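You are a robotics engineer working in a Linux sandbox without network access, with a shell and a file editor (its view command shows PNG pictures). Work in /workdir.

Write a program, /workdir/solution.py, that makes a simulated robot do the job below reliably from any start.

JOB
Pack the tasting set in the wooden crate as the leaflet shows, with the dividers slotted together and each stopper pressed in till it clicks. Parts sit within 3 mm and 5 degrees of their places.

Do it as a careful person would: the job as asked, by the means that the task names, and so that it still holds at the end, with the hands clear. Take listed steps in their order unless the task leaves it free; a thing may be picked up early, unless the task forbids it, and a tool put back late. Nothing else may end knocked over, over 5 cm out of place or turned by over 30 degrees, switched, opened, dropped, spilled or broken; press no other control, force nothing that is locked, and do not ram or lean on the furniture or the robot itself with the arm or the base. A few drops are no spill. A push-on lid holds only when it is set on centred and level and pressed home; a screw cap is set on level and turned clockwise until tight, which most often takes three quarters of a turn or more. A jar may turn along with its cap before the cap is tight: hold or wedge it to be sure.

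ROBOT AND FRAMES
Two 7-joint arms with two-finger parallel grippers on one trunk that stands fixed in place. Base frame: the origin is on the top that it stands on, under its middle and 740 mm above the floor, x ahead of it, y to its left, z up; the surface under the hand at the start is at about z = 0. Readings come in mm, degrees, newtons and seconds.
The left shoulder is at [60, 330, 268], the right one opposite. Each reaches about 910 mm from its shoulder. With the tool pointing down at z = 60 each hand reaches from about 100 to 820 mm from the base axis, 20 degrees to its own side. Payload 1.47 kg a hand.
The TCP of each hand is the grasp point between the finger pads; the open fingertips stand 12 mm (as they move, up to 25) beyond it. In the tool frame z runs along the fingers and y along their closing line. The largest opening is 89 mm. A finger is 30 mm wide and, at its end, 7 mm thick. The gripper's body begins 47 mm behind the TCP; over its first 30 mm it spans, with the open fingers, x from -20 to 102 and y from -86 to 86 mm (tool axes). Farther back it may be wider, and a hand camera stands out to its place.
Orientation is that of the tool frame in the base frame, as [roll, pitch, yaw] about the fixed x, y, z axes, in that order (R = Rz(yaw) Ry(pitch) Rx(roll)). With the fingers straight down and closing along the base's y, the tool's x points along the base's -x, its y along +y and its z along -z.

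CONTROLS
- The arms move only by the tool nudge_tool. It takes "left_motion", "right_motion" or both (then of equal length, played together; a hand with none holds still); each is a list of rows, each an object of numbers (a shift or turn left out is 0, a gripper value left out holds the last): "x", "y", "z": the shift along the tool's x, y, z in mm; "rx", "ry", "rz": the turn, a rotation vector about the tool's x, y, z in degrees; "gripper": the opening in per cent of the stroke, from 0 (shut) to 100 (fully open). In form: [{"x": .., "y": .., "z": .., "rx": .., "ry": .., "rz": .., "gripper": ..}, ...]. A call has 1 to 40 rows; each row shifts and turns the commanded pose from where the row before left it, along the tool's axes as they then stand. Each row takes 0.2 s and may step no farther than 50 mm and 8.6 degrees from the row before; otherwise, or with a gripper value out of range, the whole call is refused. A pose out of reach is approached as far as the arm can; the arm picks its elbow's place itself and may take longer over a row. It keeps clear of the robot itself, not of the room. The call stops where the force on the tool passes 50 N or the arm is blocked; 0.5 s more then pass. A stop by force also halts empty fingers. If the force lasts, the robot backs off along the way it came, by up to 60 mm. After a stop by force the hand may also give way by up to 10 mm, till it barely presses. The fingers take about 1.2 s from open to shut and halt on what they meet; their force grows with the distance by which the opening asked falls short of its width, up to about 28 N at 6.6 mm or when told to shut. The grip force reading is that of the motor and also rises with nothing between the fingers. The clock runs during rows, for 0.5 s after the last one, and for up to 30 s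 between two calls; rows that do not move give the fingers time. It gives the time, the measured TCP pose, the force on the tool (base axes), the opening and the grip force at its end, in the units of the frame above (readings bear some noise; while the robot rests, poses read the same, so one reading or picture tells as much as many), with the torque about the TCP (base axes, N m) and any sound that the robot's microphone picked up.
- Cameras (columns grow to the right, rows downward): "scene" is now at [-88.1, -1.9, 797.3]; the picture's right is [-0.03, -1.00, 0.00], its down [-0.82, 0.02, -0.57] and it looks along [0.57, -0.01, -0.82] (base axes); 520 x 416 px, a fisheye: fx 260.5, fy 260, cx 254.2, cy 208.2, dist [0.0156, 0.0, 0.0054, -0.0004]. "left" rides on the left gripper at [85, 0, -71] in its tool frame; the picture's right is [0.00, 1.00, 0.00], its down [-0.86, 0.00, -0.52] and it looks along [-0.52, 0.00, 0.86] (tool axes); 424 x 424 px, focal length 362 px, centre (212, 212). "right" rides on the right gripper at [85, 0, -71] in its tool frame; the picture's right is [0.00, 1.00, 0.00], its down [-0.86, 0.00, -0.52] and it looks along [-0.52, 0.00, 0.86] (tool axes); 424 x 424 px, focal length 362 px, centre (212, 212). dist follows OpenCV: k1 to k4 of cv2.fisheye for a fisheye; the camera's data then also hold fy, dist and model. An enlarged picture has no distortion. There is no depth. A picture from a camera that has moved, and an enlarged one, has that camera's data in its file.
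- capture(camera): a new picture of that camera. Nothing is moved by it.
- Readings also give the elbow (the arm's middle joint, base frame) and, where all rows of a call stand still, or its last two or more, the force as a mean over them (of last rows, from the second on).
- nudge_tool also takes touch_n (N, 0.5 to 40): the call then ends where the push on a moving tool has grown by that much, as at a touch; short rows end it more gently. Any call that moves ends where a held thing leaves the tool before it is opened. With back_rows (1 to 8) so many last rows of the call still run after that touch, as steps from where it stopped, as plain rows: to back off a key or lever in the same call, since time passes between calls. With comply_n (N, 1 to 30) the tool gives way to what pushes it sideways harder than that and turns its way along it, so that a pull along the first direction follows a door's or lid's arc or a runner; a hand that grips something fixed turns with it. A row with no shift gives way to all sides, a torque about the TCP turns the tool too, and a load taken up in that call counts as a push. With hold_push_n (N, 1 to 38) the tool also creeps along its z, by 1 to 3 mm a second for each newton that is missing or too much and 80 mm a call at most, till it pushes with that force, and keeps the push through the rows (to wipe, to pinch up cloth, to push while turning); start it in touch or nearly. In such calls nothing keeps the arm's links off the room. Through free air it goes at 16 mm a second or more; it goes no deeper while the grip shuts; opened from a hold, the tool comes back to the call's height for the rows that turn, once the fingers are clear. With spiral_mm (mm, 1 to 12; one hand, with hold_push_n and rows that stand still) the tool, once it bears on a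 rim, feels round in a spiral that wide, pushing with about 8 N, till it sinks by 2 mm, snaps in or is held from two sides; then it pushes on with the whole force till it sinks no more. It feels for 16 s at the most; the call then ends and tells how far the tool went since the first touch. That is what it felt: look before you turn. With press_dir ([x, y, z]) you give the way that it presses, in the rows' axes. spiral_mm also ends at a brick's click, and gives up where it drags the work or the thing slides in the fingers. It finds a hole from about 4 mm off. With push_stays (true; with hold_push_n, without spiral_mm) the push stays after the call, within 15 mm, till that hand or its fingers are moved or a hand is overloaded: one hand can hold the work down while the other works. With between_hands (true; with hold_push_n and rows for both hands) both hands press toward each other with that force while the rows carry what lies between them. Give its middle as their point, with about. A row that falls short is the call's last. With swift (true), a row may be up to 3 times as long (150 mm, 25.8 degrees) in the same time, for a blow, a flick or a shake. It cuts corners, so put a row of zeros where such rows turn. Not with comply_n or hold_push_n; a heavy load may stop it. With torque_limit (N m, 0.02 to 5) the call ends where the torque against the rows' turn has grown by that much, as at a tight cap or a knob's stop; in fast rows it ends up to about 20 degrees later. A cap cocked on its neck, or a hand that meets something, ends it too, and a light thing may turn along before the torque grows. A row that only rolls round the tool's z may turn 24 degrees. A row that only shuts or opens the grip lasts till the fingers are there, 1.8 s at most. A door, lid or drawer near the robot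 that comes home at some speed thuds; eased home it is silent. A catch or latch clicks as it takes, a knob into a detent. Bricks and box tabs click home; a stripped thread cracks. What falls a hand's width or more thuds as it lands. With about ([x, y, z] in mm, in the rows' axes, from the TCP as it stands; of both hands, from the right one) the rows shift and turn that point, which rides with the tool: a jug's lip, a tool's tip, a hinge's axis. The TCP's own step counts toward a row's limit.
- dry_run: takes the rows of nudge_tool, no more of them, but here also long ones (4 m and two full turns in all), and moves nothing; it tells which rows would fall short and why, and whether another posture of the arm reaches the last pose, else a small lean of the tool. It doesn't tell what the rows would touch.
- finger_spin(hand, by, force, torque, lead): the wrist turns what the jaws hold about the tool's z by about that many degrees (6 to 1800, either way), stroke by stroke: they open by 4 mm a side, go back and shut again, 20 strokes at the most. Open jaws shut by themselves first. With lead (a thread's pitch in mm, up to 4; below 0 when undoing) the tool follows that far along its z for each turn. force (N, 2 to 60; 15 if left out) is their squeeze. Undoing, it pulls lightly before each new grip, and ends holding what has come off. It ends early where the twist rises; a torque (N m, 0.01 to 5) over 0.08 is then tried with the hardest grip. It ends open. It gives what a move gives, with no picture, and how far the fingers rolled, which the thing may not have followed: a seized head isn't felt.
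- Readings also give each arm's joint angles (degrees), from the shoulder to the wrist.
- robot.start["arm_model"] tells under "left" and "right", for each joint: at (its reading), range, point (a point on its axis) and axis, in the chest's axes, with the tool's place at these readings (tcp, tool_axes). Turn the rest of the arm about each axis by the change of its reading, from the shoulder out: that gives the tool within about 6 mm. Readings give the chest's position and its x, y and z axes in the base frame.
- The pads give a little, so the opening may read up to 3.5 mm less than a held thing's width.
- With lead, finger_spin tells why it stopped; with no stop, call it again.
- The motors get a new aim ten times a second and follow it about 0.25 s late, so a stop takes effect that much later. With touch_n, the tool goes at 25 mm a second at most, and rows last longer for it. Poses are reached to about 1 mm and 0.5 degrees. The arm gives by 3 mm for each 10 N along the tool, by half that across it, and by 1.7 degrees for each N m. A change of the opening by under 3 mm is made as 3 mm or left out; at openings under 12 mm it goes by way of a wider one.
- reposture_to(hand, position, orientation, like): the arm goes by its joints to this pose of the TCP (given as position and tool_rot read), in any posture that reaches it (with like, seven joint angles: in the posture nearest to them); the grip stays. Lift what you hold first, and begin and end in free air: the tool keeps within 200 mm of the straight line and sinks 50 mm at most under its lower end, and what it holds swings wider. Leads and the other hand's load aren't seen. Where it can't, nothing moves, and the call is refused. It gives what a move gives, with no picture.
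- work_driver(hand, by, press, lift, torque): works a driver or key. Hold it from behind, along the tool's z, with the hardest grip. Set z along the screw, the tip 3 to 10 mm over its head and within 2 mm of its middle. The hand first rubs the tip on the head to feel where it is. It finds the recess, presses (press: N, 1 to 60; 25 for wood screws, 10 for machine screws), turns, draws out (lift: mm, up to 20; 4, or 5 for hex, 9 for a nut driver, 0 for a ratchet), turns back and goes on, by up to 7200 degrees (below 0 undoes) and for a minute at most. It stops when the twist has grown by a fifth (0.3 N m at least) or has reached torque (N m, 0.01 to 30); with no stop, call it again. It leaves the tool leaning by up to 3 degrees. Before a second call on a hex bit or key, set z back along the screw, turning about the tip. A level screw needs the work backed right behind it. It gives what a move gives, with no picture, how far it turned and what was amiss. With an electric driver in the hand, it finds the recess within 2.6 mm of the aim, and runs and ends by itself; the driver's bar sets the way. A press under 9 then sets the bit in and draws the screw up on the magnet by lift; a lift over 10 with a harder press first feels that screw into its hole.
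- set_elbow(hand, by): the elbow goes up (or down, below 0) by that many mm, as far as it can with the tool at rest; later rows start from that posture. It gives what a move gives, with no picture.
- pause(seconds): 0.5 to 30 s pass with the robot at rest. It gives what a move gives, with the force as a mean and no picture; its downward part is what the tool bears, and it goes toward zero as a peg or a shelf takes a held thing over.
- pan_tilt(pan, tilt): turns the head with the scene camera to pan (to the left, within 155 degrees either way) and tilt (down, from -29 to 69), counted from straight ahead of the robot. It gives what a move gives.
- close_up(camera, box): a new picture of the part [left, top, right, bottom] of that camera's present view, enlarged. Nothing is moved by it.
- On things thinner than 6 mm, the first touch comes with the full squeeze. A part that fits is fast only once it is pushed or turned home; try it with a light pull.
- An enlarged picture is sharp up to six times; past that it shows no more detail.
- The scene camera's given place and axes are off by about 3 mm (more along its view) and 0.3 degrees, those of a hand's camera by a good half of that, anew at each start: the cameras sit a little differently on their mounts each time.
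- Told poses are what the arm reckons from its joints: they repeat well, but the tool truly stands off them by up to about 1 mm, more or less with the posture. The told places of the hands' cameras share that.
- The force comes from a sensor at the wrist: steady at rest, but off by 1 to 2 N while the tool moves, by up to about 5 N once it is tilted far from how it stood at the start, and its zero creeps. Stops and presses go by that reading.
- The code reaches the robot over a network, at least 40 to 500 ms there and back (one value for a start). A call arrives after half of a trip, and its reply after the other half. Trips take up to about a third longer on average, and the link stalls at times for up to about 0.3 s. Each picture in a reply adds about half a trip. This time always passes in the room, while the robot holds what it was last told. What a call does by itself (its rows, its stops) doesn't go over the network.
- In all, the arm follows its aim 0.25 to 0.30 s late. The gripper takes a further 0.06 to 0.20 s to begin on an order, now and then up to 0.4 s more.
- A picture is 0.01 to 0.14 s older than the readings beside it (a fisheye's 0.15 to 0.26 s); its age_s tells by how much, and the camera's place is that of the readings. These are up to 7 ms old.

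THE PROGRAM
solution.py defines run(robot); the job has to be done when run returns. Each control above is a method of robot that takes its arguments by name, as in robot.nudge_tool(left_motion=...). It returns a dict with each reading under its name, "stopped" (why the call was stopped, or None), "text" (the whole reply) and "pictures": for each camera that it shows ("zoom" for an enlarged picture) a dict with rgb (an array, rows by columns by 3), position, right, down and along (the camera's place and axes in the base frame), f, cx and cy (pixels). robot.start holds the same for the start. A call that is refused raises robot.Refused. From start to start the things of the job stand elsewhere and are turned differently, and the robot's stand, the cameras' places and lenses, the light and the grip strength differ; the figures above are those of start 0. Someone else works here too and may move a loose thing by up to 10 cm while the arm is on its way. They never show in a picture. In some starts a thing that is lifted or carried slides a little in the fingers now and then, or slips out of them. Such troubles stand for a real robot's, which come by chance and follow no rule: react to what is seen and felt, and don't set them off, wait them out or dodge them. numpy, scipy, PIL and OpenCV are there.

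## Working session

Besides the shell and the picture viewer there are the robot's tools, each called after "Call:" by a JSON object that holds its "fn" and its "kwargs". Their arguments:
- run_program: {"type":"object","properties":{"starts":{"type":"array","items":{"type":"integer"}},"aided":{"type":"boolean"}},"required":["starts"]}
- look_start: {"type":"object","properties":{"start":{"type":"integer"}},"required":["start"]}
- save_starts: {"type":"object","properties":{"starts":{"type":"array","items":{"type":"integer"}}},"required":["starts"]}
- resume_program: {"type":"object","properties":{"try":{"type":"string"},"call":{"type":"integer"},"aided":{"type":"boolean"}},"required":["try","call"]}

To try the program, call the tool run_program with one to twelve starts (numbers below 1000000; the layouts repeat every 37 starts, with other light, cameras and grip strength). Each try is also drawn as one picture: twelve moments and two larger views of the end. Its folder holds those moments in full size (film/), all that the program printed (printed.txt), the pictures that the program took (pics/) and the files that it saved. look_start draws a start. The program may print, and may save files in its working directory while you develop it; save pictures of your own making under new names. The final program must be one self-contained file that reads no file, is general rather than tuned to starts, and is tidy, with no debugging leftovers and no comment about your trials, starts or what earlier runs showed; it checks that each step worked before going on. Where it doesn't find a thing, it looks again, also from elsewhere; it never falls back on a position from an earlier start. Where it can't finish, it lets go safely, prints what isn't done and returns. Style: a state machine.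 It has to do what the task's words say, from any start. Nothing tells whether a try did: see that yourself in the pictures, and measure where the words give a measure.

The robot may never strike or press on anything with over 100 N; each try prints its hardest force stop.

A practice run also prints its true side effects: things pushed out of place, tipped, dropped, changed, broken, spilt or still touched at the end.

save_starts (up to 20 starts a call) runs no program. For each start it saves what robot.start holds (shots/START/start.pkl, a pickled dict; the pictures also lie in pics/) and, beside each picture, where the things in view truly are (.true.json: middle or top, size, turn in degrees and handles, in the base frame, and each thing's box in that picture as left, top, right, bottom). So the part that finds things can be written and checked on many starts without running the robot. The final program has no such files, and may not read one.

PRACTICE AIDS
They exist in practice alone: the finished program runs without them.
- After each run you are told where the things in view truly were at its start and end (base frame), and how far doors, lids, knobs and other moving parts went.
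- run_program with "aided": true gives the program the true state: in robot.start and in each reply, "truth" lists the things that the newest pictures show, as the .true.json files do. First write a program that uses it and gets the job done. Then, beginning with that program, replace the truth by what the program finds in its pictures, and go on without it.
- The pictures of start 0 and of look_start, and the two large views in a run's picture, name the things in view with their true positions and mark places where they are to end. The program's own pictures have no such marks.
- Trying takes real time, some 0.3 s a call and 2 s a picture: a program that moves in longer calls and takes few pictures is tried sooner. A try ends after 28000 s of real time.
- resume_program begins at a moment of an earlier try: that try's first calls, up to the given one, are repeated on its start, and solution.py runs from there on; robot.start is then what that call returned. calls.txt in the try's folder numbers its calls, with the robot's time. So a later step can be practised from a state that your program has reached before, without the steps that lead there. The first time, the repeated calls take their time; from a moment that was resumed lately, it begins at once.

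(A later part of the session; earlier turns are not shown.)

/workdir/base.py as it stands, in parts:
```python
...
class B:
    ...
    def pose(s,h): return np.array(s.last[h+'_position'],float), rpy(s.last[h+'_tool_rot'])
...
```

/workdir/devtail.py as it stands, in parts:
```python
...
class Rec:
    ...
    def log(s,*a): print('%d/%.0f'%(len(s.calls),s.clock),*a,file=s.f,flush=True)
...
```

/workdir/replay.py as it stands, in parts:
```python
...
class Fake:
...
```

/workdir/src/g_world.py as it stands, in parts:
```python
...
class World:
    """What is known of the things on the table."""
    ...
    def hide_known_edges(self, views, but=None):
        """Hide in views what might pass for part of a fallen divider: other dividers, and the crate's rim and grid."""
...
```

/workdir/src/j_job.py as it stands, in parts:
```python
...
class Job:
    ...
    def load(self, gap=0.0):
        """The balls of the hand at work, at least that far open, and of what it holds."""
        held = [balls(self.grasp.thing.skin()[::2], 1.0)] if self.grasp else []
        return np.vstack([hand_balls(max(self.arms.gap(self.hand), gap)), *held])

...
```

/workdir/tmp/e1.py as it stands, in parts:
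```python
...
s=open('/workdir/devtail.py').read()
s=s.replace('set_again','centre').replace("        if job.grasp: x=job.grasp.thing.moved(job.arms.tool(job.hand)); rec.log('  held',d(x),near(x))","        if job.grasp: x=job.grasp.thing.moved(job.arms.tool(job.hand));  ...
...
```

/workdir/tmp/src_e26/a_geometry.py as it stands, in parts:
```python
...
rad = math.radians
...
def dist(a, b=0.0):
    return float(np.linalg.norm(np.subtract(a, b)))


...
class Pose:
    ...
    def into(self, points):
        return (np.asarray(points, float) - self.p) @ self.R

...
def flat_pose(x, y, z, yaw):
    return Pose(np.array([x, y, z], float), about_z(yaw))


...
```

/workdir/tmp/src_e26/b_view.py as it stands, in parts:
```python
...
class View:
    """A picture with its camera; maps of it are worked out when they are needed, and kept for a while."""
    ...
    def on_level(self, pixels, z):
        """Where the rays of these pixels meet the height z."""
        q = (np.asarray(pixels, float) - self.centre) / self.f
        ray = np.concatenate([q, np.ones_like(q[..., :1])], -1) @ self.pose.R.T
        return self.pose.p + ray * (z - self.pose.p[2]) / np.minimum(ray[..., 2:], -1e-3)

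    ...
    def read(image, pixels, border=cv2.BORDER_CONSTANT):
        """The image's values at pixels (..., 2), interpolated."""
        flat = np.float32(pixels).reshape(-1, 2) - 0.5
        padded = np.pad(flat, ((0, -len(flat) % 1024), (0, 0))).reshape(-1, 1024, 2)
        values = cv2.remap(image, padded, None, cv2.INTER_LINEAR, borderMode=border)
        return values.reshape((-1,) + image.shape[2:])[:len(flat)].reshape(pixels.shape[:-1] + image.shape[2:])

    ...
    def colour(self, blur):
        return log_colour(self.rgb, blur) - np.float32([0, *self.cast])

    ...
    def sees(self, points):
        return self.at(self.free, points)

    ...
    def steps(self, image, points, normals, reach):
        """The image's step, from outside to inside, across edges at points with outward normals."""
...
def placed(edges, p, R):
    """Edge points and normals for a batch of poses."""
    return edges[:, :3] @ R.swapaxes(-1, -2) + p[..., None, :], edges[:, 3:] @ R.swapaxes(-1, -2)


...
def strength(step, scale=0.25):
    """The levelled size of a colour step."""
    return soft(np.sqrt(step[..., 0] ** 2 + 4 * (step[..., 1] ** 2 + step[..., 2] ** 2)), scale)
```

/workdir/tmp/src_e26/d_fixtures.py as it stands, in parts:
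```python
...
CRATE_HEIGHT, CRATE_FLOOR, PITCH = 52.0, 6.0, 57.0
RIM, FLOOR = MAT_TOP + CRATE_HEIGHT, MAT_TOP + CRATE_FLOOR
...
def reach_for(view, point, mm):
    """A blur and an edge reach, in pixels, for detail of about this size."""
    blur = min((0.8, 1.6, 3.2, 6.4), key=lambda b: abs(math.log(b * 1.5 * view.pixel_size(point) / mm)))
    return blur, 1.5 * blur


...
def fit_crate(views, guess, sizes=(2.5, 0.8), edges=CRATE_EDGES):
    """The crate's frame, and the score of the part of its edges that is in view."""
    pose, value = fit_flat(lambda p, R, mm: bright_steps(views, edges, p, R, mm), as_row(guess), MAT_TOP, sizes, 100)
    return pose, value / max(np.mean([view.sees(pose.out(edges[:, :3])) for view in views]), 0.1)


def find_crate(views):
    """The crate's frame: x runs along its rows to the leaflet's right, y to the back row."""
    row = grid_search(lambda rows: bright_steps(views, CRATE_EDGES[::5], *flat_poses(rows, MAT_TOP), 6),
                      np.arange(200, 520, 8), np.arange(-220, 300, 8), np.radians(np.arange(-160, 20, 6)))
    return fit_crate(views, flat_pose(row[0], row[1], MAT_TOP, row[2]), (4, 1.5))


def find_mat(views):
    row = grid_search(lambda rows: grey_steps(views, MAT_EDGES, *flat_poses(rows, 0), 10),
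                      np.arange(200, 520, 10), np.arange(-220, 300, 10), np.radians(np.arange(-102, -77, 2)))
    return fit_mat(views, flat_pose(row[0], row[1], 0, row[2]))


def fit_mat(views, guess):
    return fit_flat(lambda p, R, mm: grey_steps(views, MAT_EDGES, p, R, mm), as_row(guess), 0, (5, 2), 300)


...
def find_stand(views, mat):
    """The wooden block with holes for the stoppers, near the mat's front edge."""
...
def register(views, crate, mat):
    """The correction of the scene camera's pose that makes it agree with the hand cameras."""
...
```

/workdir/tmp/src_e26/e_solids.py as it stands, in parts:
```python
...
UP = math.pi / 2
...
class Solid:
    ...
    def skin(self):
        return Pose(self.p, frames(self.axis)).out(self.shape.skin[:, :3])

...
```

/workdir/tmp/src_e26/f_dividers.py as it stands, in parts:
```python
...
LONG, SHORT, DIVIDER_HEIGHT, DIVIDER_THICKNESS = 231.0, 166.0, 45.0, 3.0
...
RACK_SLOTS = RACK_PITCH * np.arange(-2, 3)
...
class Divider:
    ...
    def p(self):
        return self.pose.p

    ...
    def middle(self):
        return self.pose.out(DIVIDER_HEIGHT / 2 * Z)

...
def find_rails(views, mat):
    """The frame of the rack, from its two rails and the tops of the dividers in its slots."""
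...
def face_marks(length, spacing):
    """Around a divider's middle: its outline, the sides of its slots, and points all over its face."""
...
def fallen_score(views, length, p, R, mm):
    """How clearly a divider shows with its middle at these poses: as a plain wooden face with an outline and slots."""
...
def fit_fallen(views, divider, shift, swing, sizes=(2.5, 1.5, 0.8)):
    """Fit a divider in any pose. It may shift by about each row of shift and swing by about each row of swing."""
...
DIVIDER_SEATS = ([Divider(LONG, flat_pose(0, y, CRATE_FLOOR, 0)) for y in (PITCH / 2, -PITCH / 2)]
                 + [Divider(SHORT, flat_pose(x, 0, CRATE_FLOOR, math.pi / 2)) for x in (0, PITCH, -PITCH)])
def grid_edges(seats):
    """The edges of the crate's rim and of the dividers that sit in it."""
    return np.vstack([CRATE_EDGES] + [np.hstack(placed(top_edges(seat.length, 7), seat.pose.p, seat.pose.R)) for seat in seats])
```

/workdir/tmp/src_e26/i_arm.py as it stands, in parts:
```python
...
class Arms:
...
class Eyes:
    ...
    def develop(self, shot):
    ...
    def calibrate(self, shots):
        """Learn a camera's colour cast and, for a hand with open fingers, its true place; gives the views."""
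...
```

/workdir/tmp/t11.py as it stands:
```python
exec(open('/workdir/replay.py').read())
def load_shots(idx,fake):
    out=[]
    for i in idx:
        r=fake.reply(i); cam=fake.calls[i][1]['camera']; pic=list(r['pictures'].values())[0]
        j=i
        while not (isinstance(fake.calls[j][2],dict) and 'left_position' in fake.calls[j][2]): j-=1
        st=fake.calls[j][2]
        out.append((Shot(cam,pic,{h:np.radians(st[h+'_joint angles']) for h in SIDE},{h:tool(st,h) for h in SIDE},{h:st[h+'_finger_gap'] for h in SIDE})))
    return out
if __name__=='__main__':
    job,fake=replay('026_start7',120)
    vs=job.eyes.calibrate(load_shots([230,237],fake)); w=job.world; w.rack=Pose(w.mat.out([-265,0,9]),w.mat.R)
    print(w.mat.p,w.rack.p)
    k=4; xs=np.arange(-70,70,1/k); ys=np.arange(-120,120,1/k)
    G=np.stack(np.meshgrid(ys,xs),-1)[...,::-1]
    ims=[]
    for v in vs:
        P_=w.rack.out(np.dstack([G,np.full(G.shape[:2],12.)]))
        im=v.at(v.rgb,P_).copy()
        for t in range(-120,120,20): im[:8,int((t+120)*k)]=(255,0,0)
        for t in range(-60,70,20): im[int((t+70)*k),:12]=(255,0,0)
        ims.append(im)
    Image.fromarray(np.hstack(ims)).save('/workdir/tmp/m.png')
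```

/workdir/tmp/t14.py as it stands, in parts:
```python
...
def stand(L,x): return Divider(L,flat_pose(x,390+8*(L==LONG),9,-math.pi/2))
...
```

```bash
cd /workdir && cat tmp/t15.py; echo -----; cat tmp/t16.py; ls -la tmp/fallen.pkl
```

```text
"collect the find_fallen cases of runs into tmp/fallen.pkl"
__name__='x'
exec(open('/workdir/tmp/t11.py').read())
import re
def vec(s): return np.array([float(x) for x in s.replace(',',' ').split()])
cases=[]
for d in sorted(sum((glob.glob('/workdir/runs/%s*'%r) for r in sys.argv[1:]),[])):
    L=open(d+'/log.txt').read().split('\n'); name=os.path.basename(d); fake=Fake(name)
    class R: start=fake.start; Refused=Exception
    eyes=Eyes(R,Arms(R)); seated=0
    job,_=replay(name,140); eyes=job.eyes; mat=job.world.mat; rack=job.world.rack
    first=None
    for l in L:
        if not re.match(r'\d+/',l): continue
        n=int(l.split('/')[0])
        if 'rack [' in l: rackidx=[i for i in range(n) if fake.calls[i][0] in('capture','close_up')][-3:]
        if 'STATE find_fallen' in l: first=n
        if '  fallen ' in l:
            idx=[i for i in range(first,n) if fake.calls[i][0] in('capture','close_up')]; first=n
            T={}
            for i in rackidx+idx:
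                for t in fake.calls[i][2].get('truth',[]): T[(t['name'],t.get('id',tuple(np.round(t['centre'])//6)))]=t
            T=[t for t in T.values() if 'divider' in t['name'] or 'crate' in t['name']]
            cases.append(dict(name='%s@%d'%(name[4:],n),shots=load_shots(idx,fake),rackshots=load_shots(rackidx,fake),casts=eyes.casts,mounts=eyes.mounts,corr=eyes.correction,mat=mat,rack=rack,stand=job.world.stand,truth=T,length=LONG if 'fallen long' in l else SHORT))
            print(cases[-1]['name'],len(idx),rack.p[:2],[(t['name'][0],t['centre'],t.get('tilt')) for t in T if t.get('tilt',0)>5 or 'crate' in t['name']])
def plain(o):
    if isinstance(o,Pose): return ('P',o.p,o.R)
    if isinstance(o,Shot): return ('S',o.camera,o.picture,o.joints,plain(o.tools),o.gaps)
    if isinstance(o,dict): return {k:plain(v) for k,v in o.items()}
    if isinstance(o,list): return [plain(v) for v in o]
    return o
pickle.dump(plain(cases),open('/workdir/tmp/fallen.pkl','wb')); print(T[1])
-----
__name__='x'
exec(open('/workdir/tmp/t11.py').read())
def unplain(o):
    if isinstance(o,tuple) and o[0]=='P': return Pose(*o[1:])
    if isinstance(o,tuple) and o[0]=='S': return Shot(o[1],o[2],o[3],unplain(o[4]),o[5])
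    if isinstance(o,dict): return {k:unplain(v) for k,v in o.items()}
    if isinstance(o,list): return [unplain(v) for v in o]
    return o
CASES={c['name']:c for c in unplain(pickle.load(open('/workdir/tmp/fallen.pkl','rb')))}
def develop(c,key='shots'):
    e=Eyes.__new__(Eyes); e.casts,e.mounts,e.correction=c['casts'],c['mounts'],c['corr']; return [e.develop(s) for s in c[key]]
def world(c):
    w=World(); w.mat,w.rack,w.stand=c['mat'],c['rack'],c['stand']
    t=[t for t in c['truth'] if 'crate' in t['name']][-1]; w.crate=flat_pose(*t['centre'][:2],9,rad(t['turn'] if 'turn' in t else t['yaw']))
    w.seated=[s for s in DIVIDER_SEATS if any(dist(w.crate.out(s.middle),t['centre'])<5 for t in c['truth'] if t['name']==str(s))]
    return w
-rw-r--r-- 1 agent agent 112496262 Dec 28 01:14 tmp/fallen.pkl
```

```bash
cd /workdir && mkdir -p tmp/fc && cat > tmp/g4.py <<'E'
"collect the fallen searches into tmp/fc/*.pkl"
__name__='x'
exec(open('/workdir/tmp/t11.py').read())
import re
for d in sorted(sum((glob.glob('/workdir/runs/%s*'%r) for r in sys.argv[1:]),[])):
    txt=open(d+'/log.txt').read(); L=txt.split('\n'); name=os.path.basename(d)
    if '  fallen ' not in txt: continue
    fake=Fake(name); n0=int([l for l in L if 'rack [' in l][0].split('/')[0])
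    class R: start=fake.start; Refused=Exception
    eyes=Eyes(R,Arms(R)); pics=[i for i in range(n0) if fake.calls[i][0] in('capture','close_up')]
    sh=load_shots(pics,fake); by={c:[s for s in sh if s.camera==c] for c in ('scene','left','right')}
    scene=eyes.calibrate(by['scene'][1:3]); crate,mat=find_crate(scene)[0],find_mat(scene)[0]
    views=eyes.calibrate(by['right'][:6]); mat=fit_mat(views,mat)[0]; crate=fit_crate(views,crate,(5,2.5,.8),grid_edges([]))[0]
    eyes.correction=register(scene,crate,mat); stand=find_stand(views,mat)[0]
    rack=find_rails([eyes.develop(by['scene'][-1])]+eyes.calibrate(by['left'][-2:]),mat)
    out=[]
    for l in L:
        if not re.match(r'\d+/',l): continue
        n=int(l.split('/')[0])
        if 'rack [' in l: rackidx=[i for i in range(n) if fake.calls[i][0] in('capture','close_up')][-3:]
        if 'STATE find_fallen' in l: first=ep=n
        if '  fallen ' in l:
            idx=[i for i in range(first,n) if fake.calls[i][0] in('capture','close_up')]; first=n; T=[]
            for i in (rackidx+idx)[::-1]:
                for t in fake.calls[i][2].get('truth',[]):
                    if ('divider' in t['name'] or 'crate' in t['name']) and not any(u['name']==t['name'] and dist(u['centre'],t['centre'])<9 for u in T): T.append(t)
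            vs=[eyes.develop(s) for s in load_shots(idx,fake)]
            A=sum(np.eye(3)-np.outer(v.pose.R[:,2],v.pose.R[:,2]) for v in vs[1:]); b=sum((np.eye(3)-np.outer(v.pose.R[:,2],v.pose.R[:,2]))@v.pose.p for v in vs[1:])
            near=vs[1].on_level(vs[1].centre,30) if len(vs)<3 else np.linalg.solve(A,b)
            c=dict(name='%s@%d'%(name[:3]+'_'+name[9:],n),ep=ep,near=near,views=[dict(rgb=v.rgb,cast=v.cast,p=v.pose.p,R=v.pose.R,f=v.f,centre=v.centre,free=v.free.astype(np.uint8)) for v in vs],mat=(mat.p,mat.R),rack=(rack.p,rack.R),stand=(stand.p,stand.R),truth=T,length=LONG if 'fallen long' in l else SHORT,log=l)
            pickle.dump(c,open('/workdir/tmp/fc/%s.pkl'%c['name'],'wb'))
    print(name,rack.p[:2])
E
(OMP_NUM_THREADS=1 python3 tmp/g4.py 028 035 & OMP_NUM_THREADS=1 python3 tmp/g4.py 029 030; wait) 2>&1 | tail -25; ls tmp/fc | wc -l; du -sh tmp/fc
```

```text
028_start1 [365.9 290.5]
028_start15 [364.7 291.1]
028_start17 [365.1 290.6]
028_start19 [364.7 290.1]
028_start6 [313.7 389.8]
028_start7 [365.1 390. ]
028_start8 [366.1 339.1]
035_start107 [364.9 340.7]
029_start1 [365.8 290.3]
029_start15 [365.  291.1]
029_start17 [365.4 290.5]
029_start18 [365.8 290. ]
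029_start19 [364.6 290.1]
029_start20 [364.9 390.6]
029_start22 [365.  191.1]
029_start8 [366.2 339.1]
030_start19 [364.7 290.2]
030_start2 [315.  290.6]
030_start20 [364.8 390.7]
030_start22 [364.9 190.9]
030_start4 [364.8 240.1]
86
267M	tmp/fc
```

```bash
cd /workdir && cat > tmp/g5.py <<'E'
import sys,os,pickle
exec(open('/workdir/dev.py').read())
def mk(v):
    x=View(dict(rgb=v['rgb'],position=v['p'],right=v['R'][:,0],down=v['R'][:,1],along=v['R'][:,2],f=v['f'],cx=v['centre'][0],cy=v['centre'][1]),v['cast']); x.free=v['free'].astype(np.float32); return x
def case(f):
    c=pickle.load(open(f,'rb')); w=World(); w.mat,w.rack,w.stand=(Pose(*c[k]) for k in('mat','rack','stand'))
    t=[t for t in c['truth'] if 'crate' in t['name']][0]; yaw=t['yaw']; yaw=(yaw+160)%180-160; w.crate=flat_pose(*t['centre'][:2],9,rad(yaw)); fall=[]
    for t in c['truth']:
        if 'divider' not in t['name']: continue
        L=LONG if 'long' in t['name'] else SHORT
        s=[s for s in DIVIDER_SEATS if s.length==L and dist(w.crate.out(s.middle),t['centre'])<5]
        if s: w.seated+=s
        elif t['tilt']<4 and abs(t['centre'][2]-32)<2.5 and np.abs(w.rack.into(np.array(t['centre']))[1]-RACK_SLOTS).min()<4 and abs(w.rack.into(np.array(t['centre']))[0])<70: w.dividers.append(Divider(L,flat_pose(*t['centre'][:2],9,rad(t['yaw']))))
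        elif L==c['length']: fall.append(t)
    c['views']=[mk(v) for v in c['views']]; c['world']=w; c['fall']=fall[0] if fall else None
    atcrate=dist(c['near'][:2],w.crate.p[:2])<15
    c['stray']=Divider(c['length'],flat_pose(*c['near'][:2],30,(w.crate if atcrate else w.rack).yaw))
    return c
FILES=sorted(glob.glob('/workdir/tmp/fc/*.pkl'),key=lambda f:(f.split('@')[0],int(f.split('@')[1][:-4])))
if __name__=='__main__':
    for f in FILES:
        c=case(f); t=c['fall']; w=c['world']
        print(c['name'],c['ep'],c['length'],len(c['views']),c['near'][:2].round(),len(w.seated),len(w.dividers),t and (t['centre'],t['yaw'],t['tilt'],t['foot_top_z']),c['log'].split()[-1])
E
python3 tmp/g5.py | sed 's/\.0//g' | cut -c1-110
```

```text
028_1@217 202 231 4 [448. 298.] 0 3 ([403, 298, 32], -90, 5, [9, 54]) q0.61
028_1@255 241 231 4 [453. 338.] 0 3 ([403, 298, 32], -90, 7, [9, 54]) q0.71
028_1@565 548 231 4 [383.  11.] 0 3 ([403, 298, 32], -90, 7, [9, 54]) q0.59
028_1@632 618 231 4 [381.  15.] 1 3 ([336, 22, 61], -90, 12, [15, 107]) q0.51
028_1@724 706 231 4 [381.  14.] 1 3 ([335, 22, 57], -88, 41, [15, 99]) q0.66
028_1@828 813 231 4 [380.  14.] 1 3 ([335, 22, 57], -88, 41, [15, 99]) q0.67
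028_15@209 193 231 4 [382. 165.] 0 2 ([406, 298, 32], -90, 4, [9, 54]) q0.76
028_15@226 209 231 4 [382. 165.] 0 2 ([406, 298, 32], -90, 4, [9, 54]) q0.76
028_17@198 183 231 4 [338.  29.] 1 4 None q0.46
028_17@464 449 231 4 [411. 228.] 1 3 ([412, 181, 73], -89, 29, [8, 138]) q0.49
028_17@481 464 231 4 [412. 228.] 1 3 ([412, 181, 73], -89, 29, [8, 138]) q0.64
028_17@570 555 231 4 [411. 228.] 1 3 ([404, 183, 72], -85, 28, [10, 135]) q0.45
028_17@588 570 231 4 [411. 228.] 1 3 ([404, 183, 72], -85, 28, [10, 135]) q0.47
028_19@333 318 166 4 [354. 127.] 3 1 ([337, 147, 63], -143, 90, [61, 64]) q0.92
028_19@405 389 166 4 [365.  31.] 4 0 ([337, 147, 63], -143, 90, [61, 64]) q0.64
028_19@484 468 166 4 [365.  31.] 4 0 ([337, 147, 63], -143, 90, [61, 64]) q0.62
028_19@573 556 166 4 [365.  31.] 4 0 ([333, 166, 63], -140, 90, [61, 64]) q0.62
028_19@685 669 166 4 [366.  31.] 4 0 ([333, 166, 63], -140, 90, [61, 64]) q0.62
028_6@302 288 231 4 [390. 398.] 0 3 ([353, 399, 33], -90, 8, [11, 56]) q0.85
028_6@344 330 231 4 [397. 437.] 0 3 ([353, 402, 32], -90, 7, [9, 54]) q0.73
028_7@269 252 231 4 [402. 397.] 1 2 ([383, 398, 37], -90, 56, [23, 51]) q0.74
028_8@319 301 166 4 [289. 338.] 2 1 ([308, 340, 39], -90, 50, [23, 54]) q0.84
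028_8@396 377 166 4 [364. 136.] 3 0 ([308, 340, 38], -90, 51, [23, 54]) q0.61
028_8@483 467 166 4 [365. 136.] 3 0 ([304, 340, 30], -90, 72, [22, 38]) q0.58
028_8@570 556 166 4 [363. 136.] 3 0 ([304, 340, 30], -90, 72, [22, 38]) q0.58
028_8@659 642 166 4 [365. 135.] 3 0 ([304, 340, 30], -90, 72, [22, 38]) q0.59
029_1@206 188 231 4 [467. 298.] 0 4 ([492, 298, 11], -90, 90, [9, 12]) q0.90
029_1@305 289 231 4 [423. 121.] 0 4 ([490, 120, 11], -81, 90, [9, 12]) q0.78
029_1@436 419 231 4 [324.   2.] 0 4 ([490, 119, 11], -81, 90, [9, 12]) q0.29
029_1@451 419 231 4 [468. 116.] 0 4 ([490, 119, 11], -81, 90, [9, 12]) q0.87
029_1@551 535 231 4 [422.  58.] 0 4 ([494, 53, 11], -93, 90, [9, 12]) q0.73
029_1@624 608 231 4 [473.  54.] 1 3 ([494, 53, 11], -93, 90, [9, 12]) q0.93
029_15@211 195 231 4 [382. 165.] 0 3 ([406, 298, 32], -90, 4, [9, 54]) q0.77
029_15@307 291 231 4 [378. 170.] 0 3 ([420, 167, 62], -80, 91, [54, 70]) q12
029_17@214 196 231 4 [344.  26.] 0 4 ([326, 20, 41], -78, 88, [15, 67]) q0.80
029_18@323 308 166 4 [379. 101.] 2 2 ([379, 121, 62], -178, 89, [60, 65]) q1.35
029_18@436 421 166 4 [380.  98.] 2 2 ([378, 120, 62], -172, 90, [60, 64]) q1.26
029_18@553 538 166 4 [383.  97.] 2 2 ([378, 109, 62], 179, 90, [60, 64]) q1.30
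029_18@688 671 166 4 [343.  14.] 2 2 ([378, 108, 62], 179, 90, [60, 64]) q0.55
029_18@704 671 166 4 [378.  85.] 2 2 ([378, 108, 62], 179, 90, [60, 64]) q1.24
029_19@340 321 166 4 [355. 128.] 3 1 ([340, 147, 63], -144, 90, [61, 64]) q1.15
029_19@469 451 166 4 [325.  -2.] 3 1 ([339, 147, 63], -144, 90, [61, 64]) q0.36
029_19@486 451 166 4 [353. 130.] 3 1 ([339, 147, 63], -144, 90, [61, 64]) q16
029_19@615 600 166 4 [324.   3.] 3 1 ([339, 146, 63], -144, 90, [61, 64]) q0.38
029_19@631 600 166 4 [353. 129.] 3 1 ([339, 146, 63], -144, 90, [61, 64]) q11
029_19@763 745 166 4 [325.   4.] 3 1 ([338, 147, 63], -144, 90, [61, 64]) q0.30
029_19@779 745 166 4 [352. 129.] 3 1 ([338, 147, 63], -144, 90, [61, 64]) q17
029_20@343 327 166 4 [263. 388.] 2 2 ([240, 390, 11], -90, 90, [9, 12]) q0.99
029_20@410 396 166 4 [261. 390.] 3 1 ([240, 390, 11], -90, 90, [9, 12]) q0.99
029_20@481 465 166 4 [262. 389.] 4 0 ([240, 390, 11], -90, 90, [9, 12]) q0.98
029_22@254 238 231 4 [334. -70.] 0 4 ([336, -70, 59], -89, 11, [15, 104]) q0.63
029_8@313 296 166 4 [289. 338.] 2 1 ([308, 339, 38], -90, 51, [23, 54]) q16
029_8@383 367 166 4 [292. 337.] 3 0 ([308, 339, 38], -90, 52, [23, 53]) q0.98
029_8@433 414 166 4 [293. 298.] 3 0 ([304, 333, 30], -90, 73, [22, 38]) q10
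029_8@484 468 166 4 [283. 303.] 3 0 ([304, 304, 30], -90, 72, [22, 38]) q0.95
029_8@612 594 166 4 [329.   6.] 3 0 ([301, 305, 25], -90, 90, [23, 26]) q0.42
029_8@630 594 166 4 [282. 303.] 3 0 ([301, 305, 25], -90, 90, [23, 26]) q0.74
030_19@331 314 166 4 [354. 128.] 3 1 ([338, 148, 63], -143, 90, [61, 64]) q1.16
030_2@319 303 166 4 [219. 291.] 2 2 ([194, 290, 11], -90, 90, [9, 12]) q0.94
030_20@352 334 166 4 [263. 388.] 2 2 ([240, 389, 11], -90, 90, [9, 12]) q0.92
030_22@290 275 231 4 [408. 199.] 1 3 ([394, 198, 39], -90, 34, [20, 59]) q0.53
030_22@305 275 231 4 [364. -69.] 1 3 ([394, 198, 39], -90, 34, [20, 59]) q0.30
030_4@222 205 231 4 [449. 250.] 0 4 ([473, 249, 18], -90, 111, [9, 28]) q0.99
035_107@270 251 231 4 [435. 169.] 1 3 ([435, 259, 67], -92, 19, [8, 125]) q0.41
035_107@286 251 231 4 [365. 341.] 1 3 ([435, 259, 67], -92, 19, [8, 125]) q0.39
035_107@302 251 231 4 [388.  86.] 1 3 ([435, 259, 67], -92, 19, [8, 125]) q0.45
035_107@415 398 231 4 [293.  82.] 1 3 ([435, 259, 67], -92, 19, [8, 125]) q0.64
035_107@517 499 231 4 [360.  89.] 1 3 ([435, 259, 67], -92, 19, [8, 125]) q0.42
035_107@534 499 231 4 [293.  81.] 1 3 ([435, 259, 67], -92, 19, [8, 125]) q0.28
035_107@550 499 231 4 [435. 170.] 1 3 ([435, 259, 67], -92, 19, [8, 125]) q0.44
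035_107@565 499 231 4 [365. 340.] 1 3 ([435, 259, 67], -92, 19, [8, 125]) q0.37
035_107@668 652 231 4 [489.  90.] 1 3 ([435, 259, 67], -92, 19, [8, 125]) q0.42
035_107@681 652 231 4 [360.  90.] 1 3 ([435, 259, 67], -92, 19, [8, 125]) q0.50
035_107@694 652 231 4 [292.  82.] 1 3 ([435, 259, 67], -92, 19, [8, 125]) q0.68
035_107@795 779 231 4 [360.  90.] 1 3 ([435, 259, 67], -92, 19, [8, 125]) q0.39
035_107@811 779 231 4 [489.  90.] 1 3 ([435, 259, 67], -92, 19, [8, 125]) q0.44
035_107@828 779 231 4 [365. 341.] 1 3 ([435, 259, 67], -92, 19, [8, 125]) q0.33
035_107@949 930 231 4 [488.  67.] 1 3 ([428, 259, 67], -96, 19, [8, 125]) q0.40
035_107@964 930 231 4 [359.  90.] 1 3 ([428, 259, 67], -96, 19, [8, 125]) q0.40
035_107@982 930 231 4 [366. 341.] 1 3 ([428, 259, 67], -96, 19, [8, 125]) q0.34
035_107@1089 1071 231 4 [481.  92.] 1 3 ([428, 259, 67], -96, 19, [8, 125]) q0.44
035_107@1105 1071 231 4 [359.  90.] 1 3 ([428, 259, 67], -96, 19, [8, 125]) q0.43
035_107@1122 1071 231 4 [365. 340.] 1 3 ([428, 259, 67], -96, 19, [8, 125]) q0.33
035_107@1239 1223 231 4 [477.  68.] 1 3 ([395, 257, 46], -103, 92, [9, 84]) q0.39
035_107@1257 1223 231 4 [366. 341.] 1 3 ([395, 257, 46], -103, 92, [9, 84]) q0.62
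035_107@1375 1358 231 4 [415. 255.] 1 3 ([399, 259, 46], -98, 91, [9, 82]) q0.85
```

```bash
cd /workdir && cat > tmp/g6.py <<'E'
"true poses and their scores"
__name__='x'
exec(open('/workdir/tmp/g5.py').read())
def slot_score(views,d):
    slots=face_marks(d.length,9)[1]; out=[]
    for v in views:
        blur,reach=reach_for(v,d.middle,0.8); pts,n=placed(slots,d.middle,d.pose.R)
        out.append(strength(v.steps(v.colour(blur),pts,n,reach)).mean())
    return np.array(out)
res={}
for f in FILES[int(sys.argv[1])::2]:
    c=case(f); t=c['fall']; w=c['world']
    if not t: continue
    views=w.hide_known_edges(c['views']); L=c['length']
    rolls,pitches=np.meshgrid(np.radians(np.arange(-180,180,3)),np.radians(np.arange(-35,36,1.5)))
    R=Rotation.from_euler('xyz',np.column_stack([rolls.ravel(),pitches.ravel(),np.full(rolls.size,rad(t['yaw']))])).as_matrix()
    ext=np.abs(R[:,2])@[L,3,45]; ok=(np.abs(ext-np.ptp(t['foot_top_z']))<6)&(np.abs(np.abs(R[:,2,2])-abs(math.cos(rad(t['tilt']))))<0.07)
    R=R[ok]; p=np.tile(np.array(t['centre'],float),(len(R),1))
    if not len(R): print(c['name'],'none'); continue
    R=R[fallen_score(views,L,p,R,2.0).argmax()]
    d,q=fit_fallen(views,Divider(L,Pose(p[0]-22.5*R[:,2],R),True),1.5*np.eye(3),rad(2)*R.T)
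    print(c['name'],'near %.0f'%dist(c['near'][:2],p[0,:2]),'q%.2f'%q,'err %.1f'%dist(d.middle,p[0]),'slots',slot_score(views,d).round(2).tolist(),'sees %.2f'%np.mean([v.sees(d.skin()) for v in views]),'old',c['log'].split()[-1])
    res[c['name']]=(d.pose.p,d.pose.R,q)
pickle.dump(res,open('/workdir/tmp/true%s.pkl'%sys.argv[1],'wb'))
E
(OMP_NUM_THREADS=1 python3 tmp/g6.py 0 > tmp/a0.txt & OMP_NUM_THREADS=1 python3 tmp/g6.py 1 > tmp/a1.txt; wait); cat tmp/a0.txt tmp/a1.txt | sort -t@ -k1,1 -k2n | awk '!(substr($4,2)>0.85)' | cut -c1-110
```

```text
028_1@217 near 45 q0.52 err 0.4 slots [0.38999998569488525, 0.6700000166893005, 0.7200000286102295, 0.41999998
028_1@255 near 64 q0.51 err 0.6 slots [0.38999998569488525, 0.5299999713897705, 0.6800000071525574, 0.47999998
028_1@565 near 287 q0.20 err 1.4 slots [0.11999999731779099, 0.0, 0.20000000298023224, 0.0] sees 0.32 old q0.5
028_1@632 near 45 q0.62 err 1.6 slots [0.6700000166893005, 0.47999998927116394, 0.4699999988079071, 0.41999998
028_1@724 near 46 q0.64 err 1.1 slots [0.5, 0.20999999344348907, 0.6100000143051147, 0.5299999713897705] sees 
028_1@828 near 46 q0.66 err 1.1 slots [0.5, 0.23000000417232513, 0.6000000238418579, 0.5600000023841858] sees 
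028_15@209 near 136 q0.37 err 1.3 slots [0.4699999988079071, 0.25, 0.4300000071525574, 0.18000000715255737] se
028_15@226 near 135 q0.34 err 1.1 slots [0.46000000834465027, 0.23000000417232513, 0.36000001430511475, 0.4099
028_17@464 near 47 q0.50 err 0.8 slots [0.41999998688697815, 0.46000000834465027, 0.11999999731779099, 0.34999
028_17@481 near 47 q0.68 err 0.6 slots [0.4000000059604645, 0.6200000047683716, 0.2800000011920929, 0.51999998
028_17@570 near 46 q0.60 err 1.7 slots [0.27000001072883606, 0.47999998927116394, 0.14000000059604645, 0.62000
028_17@588 near 46 q0.63 err 1.4 slots [0.23999999463558197, 0.6399999856948853, 0.3100000023841858, 0.4600000
028_6@302 near 37 q0.41 err 3.2 slots [0.4399999976158142, 0.49000000953674316, 0.4300000071525574, 0.11999999
028_6@344 near 57 q0.44 err 1.4 slots [0.2800000011920929, 0.4699999988079071, 0.49000000953674316, 0.34999999
028_8@396 near 211 q0.61 err 1.8 slots [0.8299999833106995, 0.0, 0.0, 0.0] sees 0.36 old q0.61
028_8@483 near 213 q0.54 err 1.8 slots [0.8299999833106995, 0.0, 0.0, 0.0] sees 0.36 old q0.58
028_8@570 near 212 q0.55 err 1.9 slots [0.8299999833106995, 0.0, 0.0, 0.0] sees 0.37 old q0.58
028_8@659 near 213 q0.54 err 1.7 slots [0.8299999833106995, 0.0, 0.0, 0.0] sees 0.36 old q0.59
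029_1@305 near 67 q0.78 err 0.9 slots [0.550000011920929, 0.699999988079071, 0.7099999785423279, 0.23999999463
029_1@436 near 203 q0.42 err 1.2 slots [0.5899999737739563, 0.0, 0.4000000059604645, 0.019999999552965164] see
029_1@551 near 73 q0.73 err 0.7 slots [0.6200000047683716, 0.7400000095367432, 0.7400000095367432, 0.009999999
029_15@211 near 135 q0.39 err 0.5 slots [0.5199999809265137, 0.30000001192092896, 0.1899999976158142, 0.340000
029_17@214 near 19 q0.81 err 1.5 slots [0.75, 0.5699999928474426, 0.7099999785423279, 0.699999988079071] sees 
029_22@254 near 2 q0.64 err 1.0 slots [0.7400000095367432, 0.3199999928474426, 0.2199999988079071, 0.75] sees 
029_8@612 near 301 q0.12 err 1.3 slots [0.0, 0.0, 0.10999999940395355, 0.0] sees 0.06 old q0.42
029_8@630 near 19 q0.73 err 1.9 slots [0.7900000214576721, 0.6000000238418579, 0.800000011920929, 0.5299999713
030_22@290 near 14 q0.53 err 1.3 slots [0.4099999964237213, 0.4000000059604645, 0.3499999940395355, 0.40000000
030_22@305 near 269 q0.25 err 1.5 slots [0.10999999940395355, 0.27000001072883606, 0.0, 0.0] sees 0.36 old q0.
035_107@270 near 90 q0.80 err 1.4 slots [0.6600000262260437, 0.5099999904632568, 0.3700000047683716, 0.3799999
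035_107@302 near 179 q0.56 err 1.7 slots [0.23000000417232513, 0.4399999976158142, 0.029999999329447746, 0.019
035_107@415 near 227 q0.68 err 1.7 slots [0.6800000071525574, 0.0, 0.3799999952316284, 0.0] sees 0.47 old q0.6
035_107@517 near 186 q0.45 err 1.4 slots [0.6700000166893005, 0.0, 0.0, 0.0] sees 0.34 old q0.42
035_107@534 near 228 q0.15 err 1.2 slots [0.0, 0.2199999988079071, 0.0, 0.0] sees 0.08 old q0.28
035_107@550 near 89 q0.75 err 1.3 slots [0.0, 0.5099999904632568, 0.4399999976158142, 0.3799999952316284] sees
035_107@668 near 177 q0.66 err 1.5 slots [0.6600000262260437, 0.029999999329447746, 0.23000000417232513, 0.100
035_107@681 near 185 q0.32 err 1.5 slots [0.2199999988079071, 0.0, 0.0, 0.10999999940395355] sees 0.26 old q0.
035_107@694 near 228 q0.69 err 1.6 slots [0.6899999976158142, 0.0, 0.46000000834465027, 0.0] sees 0.47 old q0.
035_107@795 near 185 q0.45 err 1.1 slots [0.6800000071525574, 0.0, 0.0, 0.0] sees 0.34 old q0.39
035_107@811 near 178 q0.35 err 1.1 slots [0.0, 0.07000000029802322, 0.25, 0.05999999865889549] sees 0.32 old q
035_107@828 near 107 q0.65 err 1.0 slots [0.6600000262260437, 0.1899999976158142, 0.14000000059604645, 0.47999
035_107@949 near 201 q0.48 err 1.3 slots [0.3799999952316284, 0.0, 0.33000001311302185, 0.0] sees 0.39 old q0.
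035_107@964 near 183 q0.51 err 1.8 slots [0.6299999952316284, 0.10999999940395355, 0.25999999046325684, 0.1099
035_107@982 near 103 q0.72 err 1.8 slots [0.6299999952316284, 0.3199999928474426, 0.28999999165534973, 0.43000
035_107@1089 near 175 q0.62 err 1.3 slots [0.38999998569488525, 0.03999999910593033, 0.33000001311302185, 0.12
035_107@1105 near 183 q0.34 err 2.1 slots [0.20000000298023224, 0.10999999940395355, 0.36000001430511475, 0.14
035_107@1122 near 102 q0.71 err 2.0 slots [0.5799999833106995, 0.23999999463558197, 0.27000001072883606, 0.540
035_107@1239 near 206 q0.46 err 1.6 slots [0.23999999463558197, 0.0, 0.10000000149011612, 0.0] sees 0.39 old q
```

```bash
cd /workdir && cat > tmp/g7.py <<'E'
__name__='x'
exec(open('/workdir/tmp/g5.py').read())
TRUE={**pickle.load(open('/workdir/tmp/true0.pkl','rb')),**pickle.load(open('/workdir/tmp/true1.pkl','rb'))}
def slot_score(views,d):
    slots=face_marks(d.length,9)[1]; out=[]
    for v in views:
        blur,reach=reach_for(v,d.middle,0.8); pts,n=placed(slots,d.middle,d.pose.R)
        out.append(float(strength(v.steps(v.colour(blur),pts,n,reach)).mean()))
    return np.array(out)
if len(sys.argv)>2: exec(open(sys.argv[2]).read())
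for f in FILES[int(sys.argv[1])::2]:
    c=case(f); w=c['world']
    if c['name'] not in TRUE: continue
    p,R,tq=TRUE[c['name']]; true=Divider(c['length'],Pose(p,R))
    if tq>0.85 and hash(c['ep'])%3 or c['name'][:6] in('028_1@','028_15','028_6@','029_15') and true.middle[2]<35: continue
    views=w.hide_known_edges(c['views']); t=time.process_time()
    d,q=search_fallen(views,c['stray'],w.support_distance)
    e=dist(d.middle,true.middle); ang=np.degrees(math.acos(np.clip(d.pose.R[:,2]@R[:,2],-1,1)))
    print(c['name'],'OK  ' if e<5 and ang<12 else 'MISS','near %.0f true %.2f got %.2f err %.0f ang %.0f slots %.2f sees %.2f %.0fs'%(dist(c['near'][:2],true.middle[:2]),tq,q,e,ang,np.sort(slot_score(views,d))[-2:].mean(),np.mean([v.sees(d.skin()) for v in views]),time.process_time()-t),d.middle.round())
E
cat > tmp/new1.py <<'E'
def search_fallen(views, near, solid_distance):
    """The best pose of a divider that has fallen near there: many are drawn, and the best unlike ones are bred ever finer."""
    rng, count, scale = np.random.default_rng(0), 120000, np.array([1, 1, 1, 18, near.length / 2, near.length / 2])
    wide = rng.choice([1.0, 2.2], count)
    rows = np.column_stack([near.middle[:2] + wide[:, None] * rng.normal(0, 35, (count, 2)), rng.uniform(3, RIM + 15, count),
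                            rng.uniform(-UP, UP, count), rng.choice([0.08, 0.3], count) * rng.normal(0, 1, count),
                            near.pose.yaw + rng.choice([0.15, 0.9], count) * rng.normal(0, 1, count)])
    body = face_marks(near.length, 16)[0]

    def poses(rows):
        return rows[:, :3], Rotation.from_euler("xyz", rows[:, 3:]).as_matrix()

    def merit(rows, mm):
        p, R = poses(rows)
        misfit = np.abs(solid_distance(placed(body, p, R)[0]).min(1) - DIVIDER_THICKNESS / 2)       # in its support, or above it
        return fallen_score(views, near.length, p, R, mm) - 0.015 * (misfit - mm / 2).clip(0)
    for mm, kept, apart in ((8, 3000, 10), (6, 1500, 10), (4, 600, 10), (2.5, 200, 10), (2, 60, 10), (1.5, 4, 40)):
        rows = rows[np.argsort(-np.concatenate([merit(part, mm) for part in np.array_split(rows, len(rows) // 4000 + 1)]))]
        best = rows[np.sort(np.unique(np.round(rows * scale / apart), axis=0, return_index=True)[1])[:kept]]
        if mm == 4:
            along = PITCH * np.column_stack([poses(best)[1][:, :, 0], np.zeros((len(best), 3))])
            best = np.vstack([best, (best + along)[:100], (best - along)[:100]])
            best = np.vstack([best, best + [0, 0, 0, math.pi, 0, 0]])
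        rows = np.repeat(best, 6, 0)
        rows = np.vstack([best, rows + 0.6 * mm * rng.standard_normal(rows.shape) / scale])
    return max((fit_fallen(views, Divider(near.length, Pose(p - DIVIDER_HEIGHT / 2 * R[:, 2], R), True),
                           R.T * [[4], [2], [2]], R.T * [[rad(6)], [rad(1)], [rad(1)]]) for p, R in zip(*poses(best))),
               key=lambda fit: fit[1])
E
cat > tmp/g7.sh <<'E'
cd /workdir; (OMP_NUM_THREADS=1 python3 tmp/g7.py 0 $1 > tmp/a0.txt 2>&1 & OMP_NUM_THREADS=1 python3 tmp/g7.py 1 $1 > tmp/a1.txt 2>&1; wait); cat tmp/a0.txt tmp/a1.txt | sort -t@ -k1,1 -k2n > tmp/res_$2.txt; grep -c OK tmp/res_$2.txt; grep -v OK tmp/res_$2.txt
E
time bash tmp/g7.sh tmp/new1.py new1
```

```text
23
028_1@632 MISS near 45 true 0.62 got 0.52 err 6 ang 95 slots 0.40 sees 0.71 9s [331.  23.  61.]
028_1@828 MISS near 45 true 0.66 got 0.67 err 51 ang 43 slots 0.69 sees 0.89 8s [381.  15.  34.]
028_17@464 MISS near 47 true 0.50 got 0.49 err 153 ang 151 slots 0.13 sees 0.46 9s [367. 322.  35.]
028_17@570 MISS near 47 true 0.60 got 0.40 err 58 ang 134 slots 0.47 sees 0.76 9s [392. 237.  59.]
028_17@588 MISS near 47 true 0.63 got 0.37 err 59 ang 15 slots 0.38 sees 0.61 9s [386. 238.  63.]
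028_19@484 MISS near 120 true 1.14 got 0.46 err 110 ang 89 slots 0.37 sees 0.77 7s [390.  54.  41.]
028_19@685 MISS near 140 true 1.15 got 0.40 err 145 ang 127 slots 0.48 sees 0.77 7s [439.  67.  68.]
028_8@396 MISS near 210 true 0.61 got 0.41 err 200 ang 99 slots 0.25 sees 0.79 7s [379. 154.  68.]
028_8@483 MISS near 212 true 0.54 got 0.44 err 214 ang 71 slots 0.40 sees 0.82 7s [362. 133.  40.]
028_8@570 MISS near 211 true 0.55 got 0.43 err 214 ang 70 slots 0.38 sees 0.81 7s [362. 133.  41.]
028_8@659 MISS near 212 true 0.54 got 0.51 err 249 ang 82 slots 0.59 sees 0.71 7s [393. 107.  47.]
029_1@436 MISS near 202 true 0.42 got 0.40 err 236 ang 77 slots 0.08 sees 0.58 9s [279.  19.  50.]
029_19@615 MISS near 145 true 1.13 got 0.63 err 157 ang 90 slots 0.69 sees 0.87 7s [392.   1.  36.]
029_8@612 MISS near 300 true 0.12 got 0.36 err 281 ang 3 slots 0.28 sees 0.70 7s [386.  38.  61.]
030_22@305 MISS near 268 true 0.25 got 0.35 err 270 ang 58 slots 0.11 sees 0.67 9s [453. -66.  45.]
035_107@302 MISS near 180 true 0.56 got 0.50 err 186 ang 161 slots 0.61 sees 0.74 10s [360.  90.  51.]
035_107@415 MISS near 226 true 0.68 got 0.67 err 186 ang 19 slots 0.72 sees 0.82 9s [359.  90.  37.]
035_107@517 MISS near 185 true 0.45 got 0.44 err 186 ang 122 slots 0.70 sees 0.86 10s [355.  91.  45.]
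035_107@534 MISS near 228 true 0.15 got 0.40 err 216 ang 79 slots 0.25 sees 0.64 9s [310.  84.  61.]
035_107@550 MISS near 89 true 0.75 got 0.44 err 186 ang 160 slots 0.19 sees 0.63 10s [484.  83.  34.]
035_107@668 MISS near 176 true 0.66 got 0.49 err 197 ang 156 slots 0.34 sees 0.66 9s [479.  66.  53.]
035_107@681 MISS near 185 true 0.32 got 0.46 err 188 ang 124 slots 0.70 sees 0.87 9s [354.  91.  46.]
035_107@694 MISS near 226 true 0.69 got 0.51 err 214 ang 94 slots 0.23 sees 0.73 9s [310.  83.  60.]
035_107@795 MISS near 184 true 0.45 got 0.37 err 187 ang 110 slots 0.68 sees 0.80 10s [353.  90.  50.]
035_107@811 MISS near 177 true 0.35 got 0.49 err 196 ang 153 slots 0.33 sees 0.54 9s [480.  67.  54.]
035_107@949 MISS near 202 true 0.48 got 0.39 err 172 ang 89 slots 0.23 sees 0.73 9s [457.  89.  61.]
035_107@964 MISS near 182 true 0.51 got 0.41 err 196 ang 92 slots 0.17 sees 0.82 10s [322.  99.  22.]
035_107@1089 MISS near 174 true 0.62 got 0.42 err 171 ang 89 slots 0.21 sees 0.73 9s [457.  90.  62.]
035_107@1105 MISS near 182 true 0.34 got 0.41 err 212 ang 90 slots 0.21 sees 0.80 9s [321.  80.  21.]
035_107@1239 MISS near 207 true 0.46 got 0.36 err 197 ang 115 slots 0.34 sees 0.89 9s [448.  70.  30.]
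real	3m55.368s
user	7m10.410s
sys	0m7.420s
```

```bash
cd /workdir && cat > tmp/new2.py <<'E'
def come_to_rest(rows, length, solid_distance):
    """Rows of a divider's middle, roll, pitch and yaw, with the height and pitch at which it lies lowest on what is below."""
    low, high = rows[:, :2].min(0) - length, rows[:, :2].max(0) + length
    grid = np.stack(np.meshgrid(*map(np.arange, [*low, 1], [*high, RIM + 2], (4, 4, 4)), indexing="ij"), -1)
    heights = (grid[..., 2] * (solid_distance(grid) < 2)).max(-1)
    along, pitches = np.linspace(-length / 2, length / 2, round(length / 7)), np.radians(np.arange(-36, 37, 2))[:, None]
    rested = []
    for part in np.array_split(rows, len(rows) // 4000 + 1):
        R = Rotation.from_euler("xyz", part[:, 3:] * [1, 0, 1]).as_matrix()
        points = (along[:, None, None] * X + np.linspace(-0.5, 0.5, 5)[:, None] * DIVIDER_HEIGHT * Z) @ R.swapaxes(1, 2)[:, None]
        i, k = np.moveaxis(np.round((points[..., :2] + part[:, None, None, :2] - low) / 4).astype(int), -1, 0)
        profile = (heights[i, k] - points[..., 2]).max(-1)[:, None]
        lifts = ((profile + along * np.tan(pitches)) * (np.abs(along) <= length / 2 * np.cos(pitches))).max(-1)
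        rested.append(np.column_stack([part[:, :2], lifts.min(1), part[:, 3], pitches[lifts.argmin(1), 0], part[:, 5]]))
    return np.vstack(rested)


def search_fallen(views, near, solid_distance):
    """The best pose of a divider that has fallen near there: many are drawn, and the best unlike ones are bred ever finer."""
    rng, count, scale = np.random.default_rng(0), 120000, np.array([1, 1, 1, 18, near.length / 2, near.length / 2])
    wide = rng.choice([1.0, 2.2], count)
    rows = np.column_stack([near.middle[:2] + (wide[:, None] * rng.normal(0, 35, (count, 2))).clip(-160, 160), rng.uniform(3, RIM + 15, count),
                            rng.uniform(-UP, UP, count), rng.choice([0.08, 0.3], count) * rng.normal(0, 1, count),
                            near.pose.yaw + rng.choice([0.15, 0.9], count) * rng.normal(0, 1, count)])
    rows[count // 3:] = come_to_rest(rows[count // 3:], near.length, solid_distance)
    body = face_marks(near.length, 16)[0]

    def poses(rows):
        return rows[:, :3], Rotation.from_euler("xyz", rows[:, 3:]).as_matrix()

    def merit(rows, mm):
        p, R = poses(rows)
        misfit = np.abs(solid_distance(placed(body, p, R)[0]).min(1) - DIVIDER_THICKNESS / 2)       # in its support, or above it
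        return fallen_score(views, near.length, p, R, mm) - 0.015 * (misfit - mm / 2).clip(0)
    for mm, kept, apart in ((8, 3000, 10), (6, 1500, 10), (4, 600, 10), (2.5, 200, 10), (2, 60, 10), (1.5, 4, 40)):
        rows = rows[np.argsort(-np.concatenate([merit(part, mm) for part in np.array_split(rows, len(rows) // 4000 + 1)]))]
        best = rows[np.sort(np.unique(np.round(rows * scale / apart), axis=0, return_index=True)[1])[:kept]]
        if mm == 4:
            along = PITCH * np.column_stack([poses(best)[1][:, :, 0], np.zeros((len(best), 3))])
            best = np.vstack([best, (best + along)[:100], (best - along)[:100]])
            best = np.vstack([best, best + [0, 0, 0, math.pi, 0, 0]])
        rows = np.repeat(best, 6, 0)
        rows = np.vstack([best, rows + 0.6 * mm * rng.standard_normal(rows.shape) / scale])
    return max((fit_fallen(views, Divider(near.length, Pose(p - DIVIDER_HEIGHT / 2 * R[:, 2], R), True),
                           R.T * [[4], [2], [2]], R.T * [[rad(6)], [rad(1)], [rad(1)]]) for p, R in zip(*poses(best))),
               key=lambda fit: fit[1])
E
time bash tmp/g7.sh tmp/new2.py new2 | awk '$4<150 || NF<4'
```

```text
29
028_19@484 MISS near 120 true 1.14 got 0.37 err 140 ang 127 slots 0.42 sees 0.84 8s [439.  52.  64.]
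028_19@685 MISS near 140 true 1.15 got 0.44 err 148 ang 126 slots 0.47 sees 0.70 8s [443.  67.  66.]
029_19@615 MISS near 145 true 1.13 got 0.37 err 224 ang 141 slots 0.34 sees 0.66 9s [351. -77.  65.]
real	4m37.856s
user	8m22.091s
sys	0m9.430s
```

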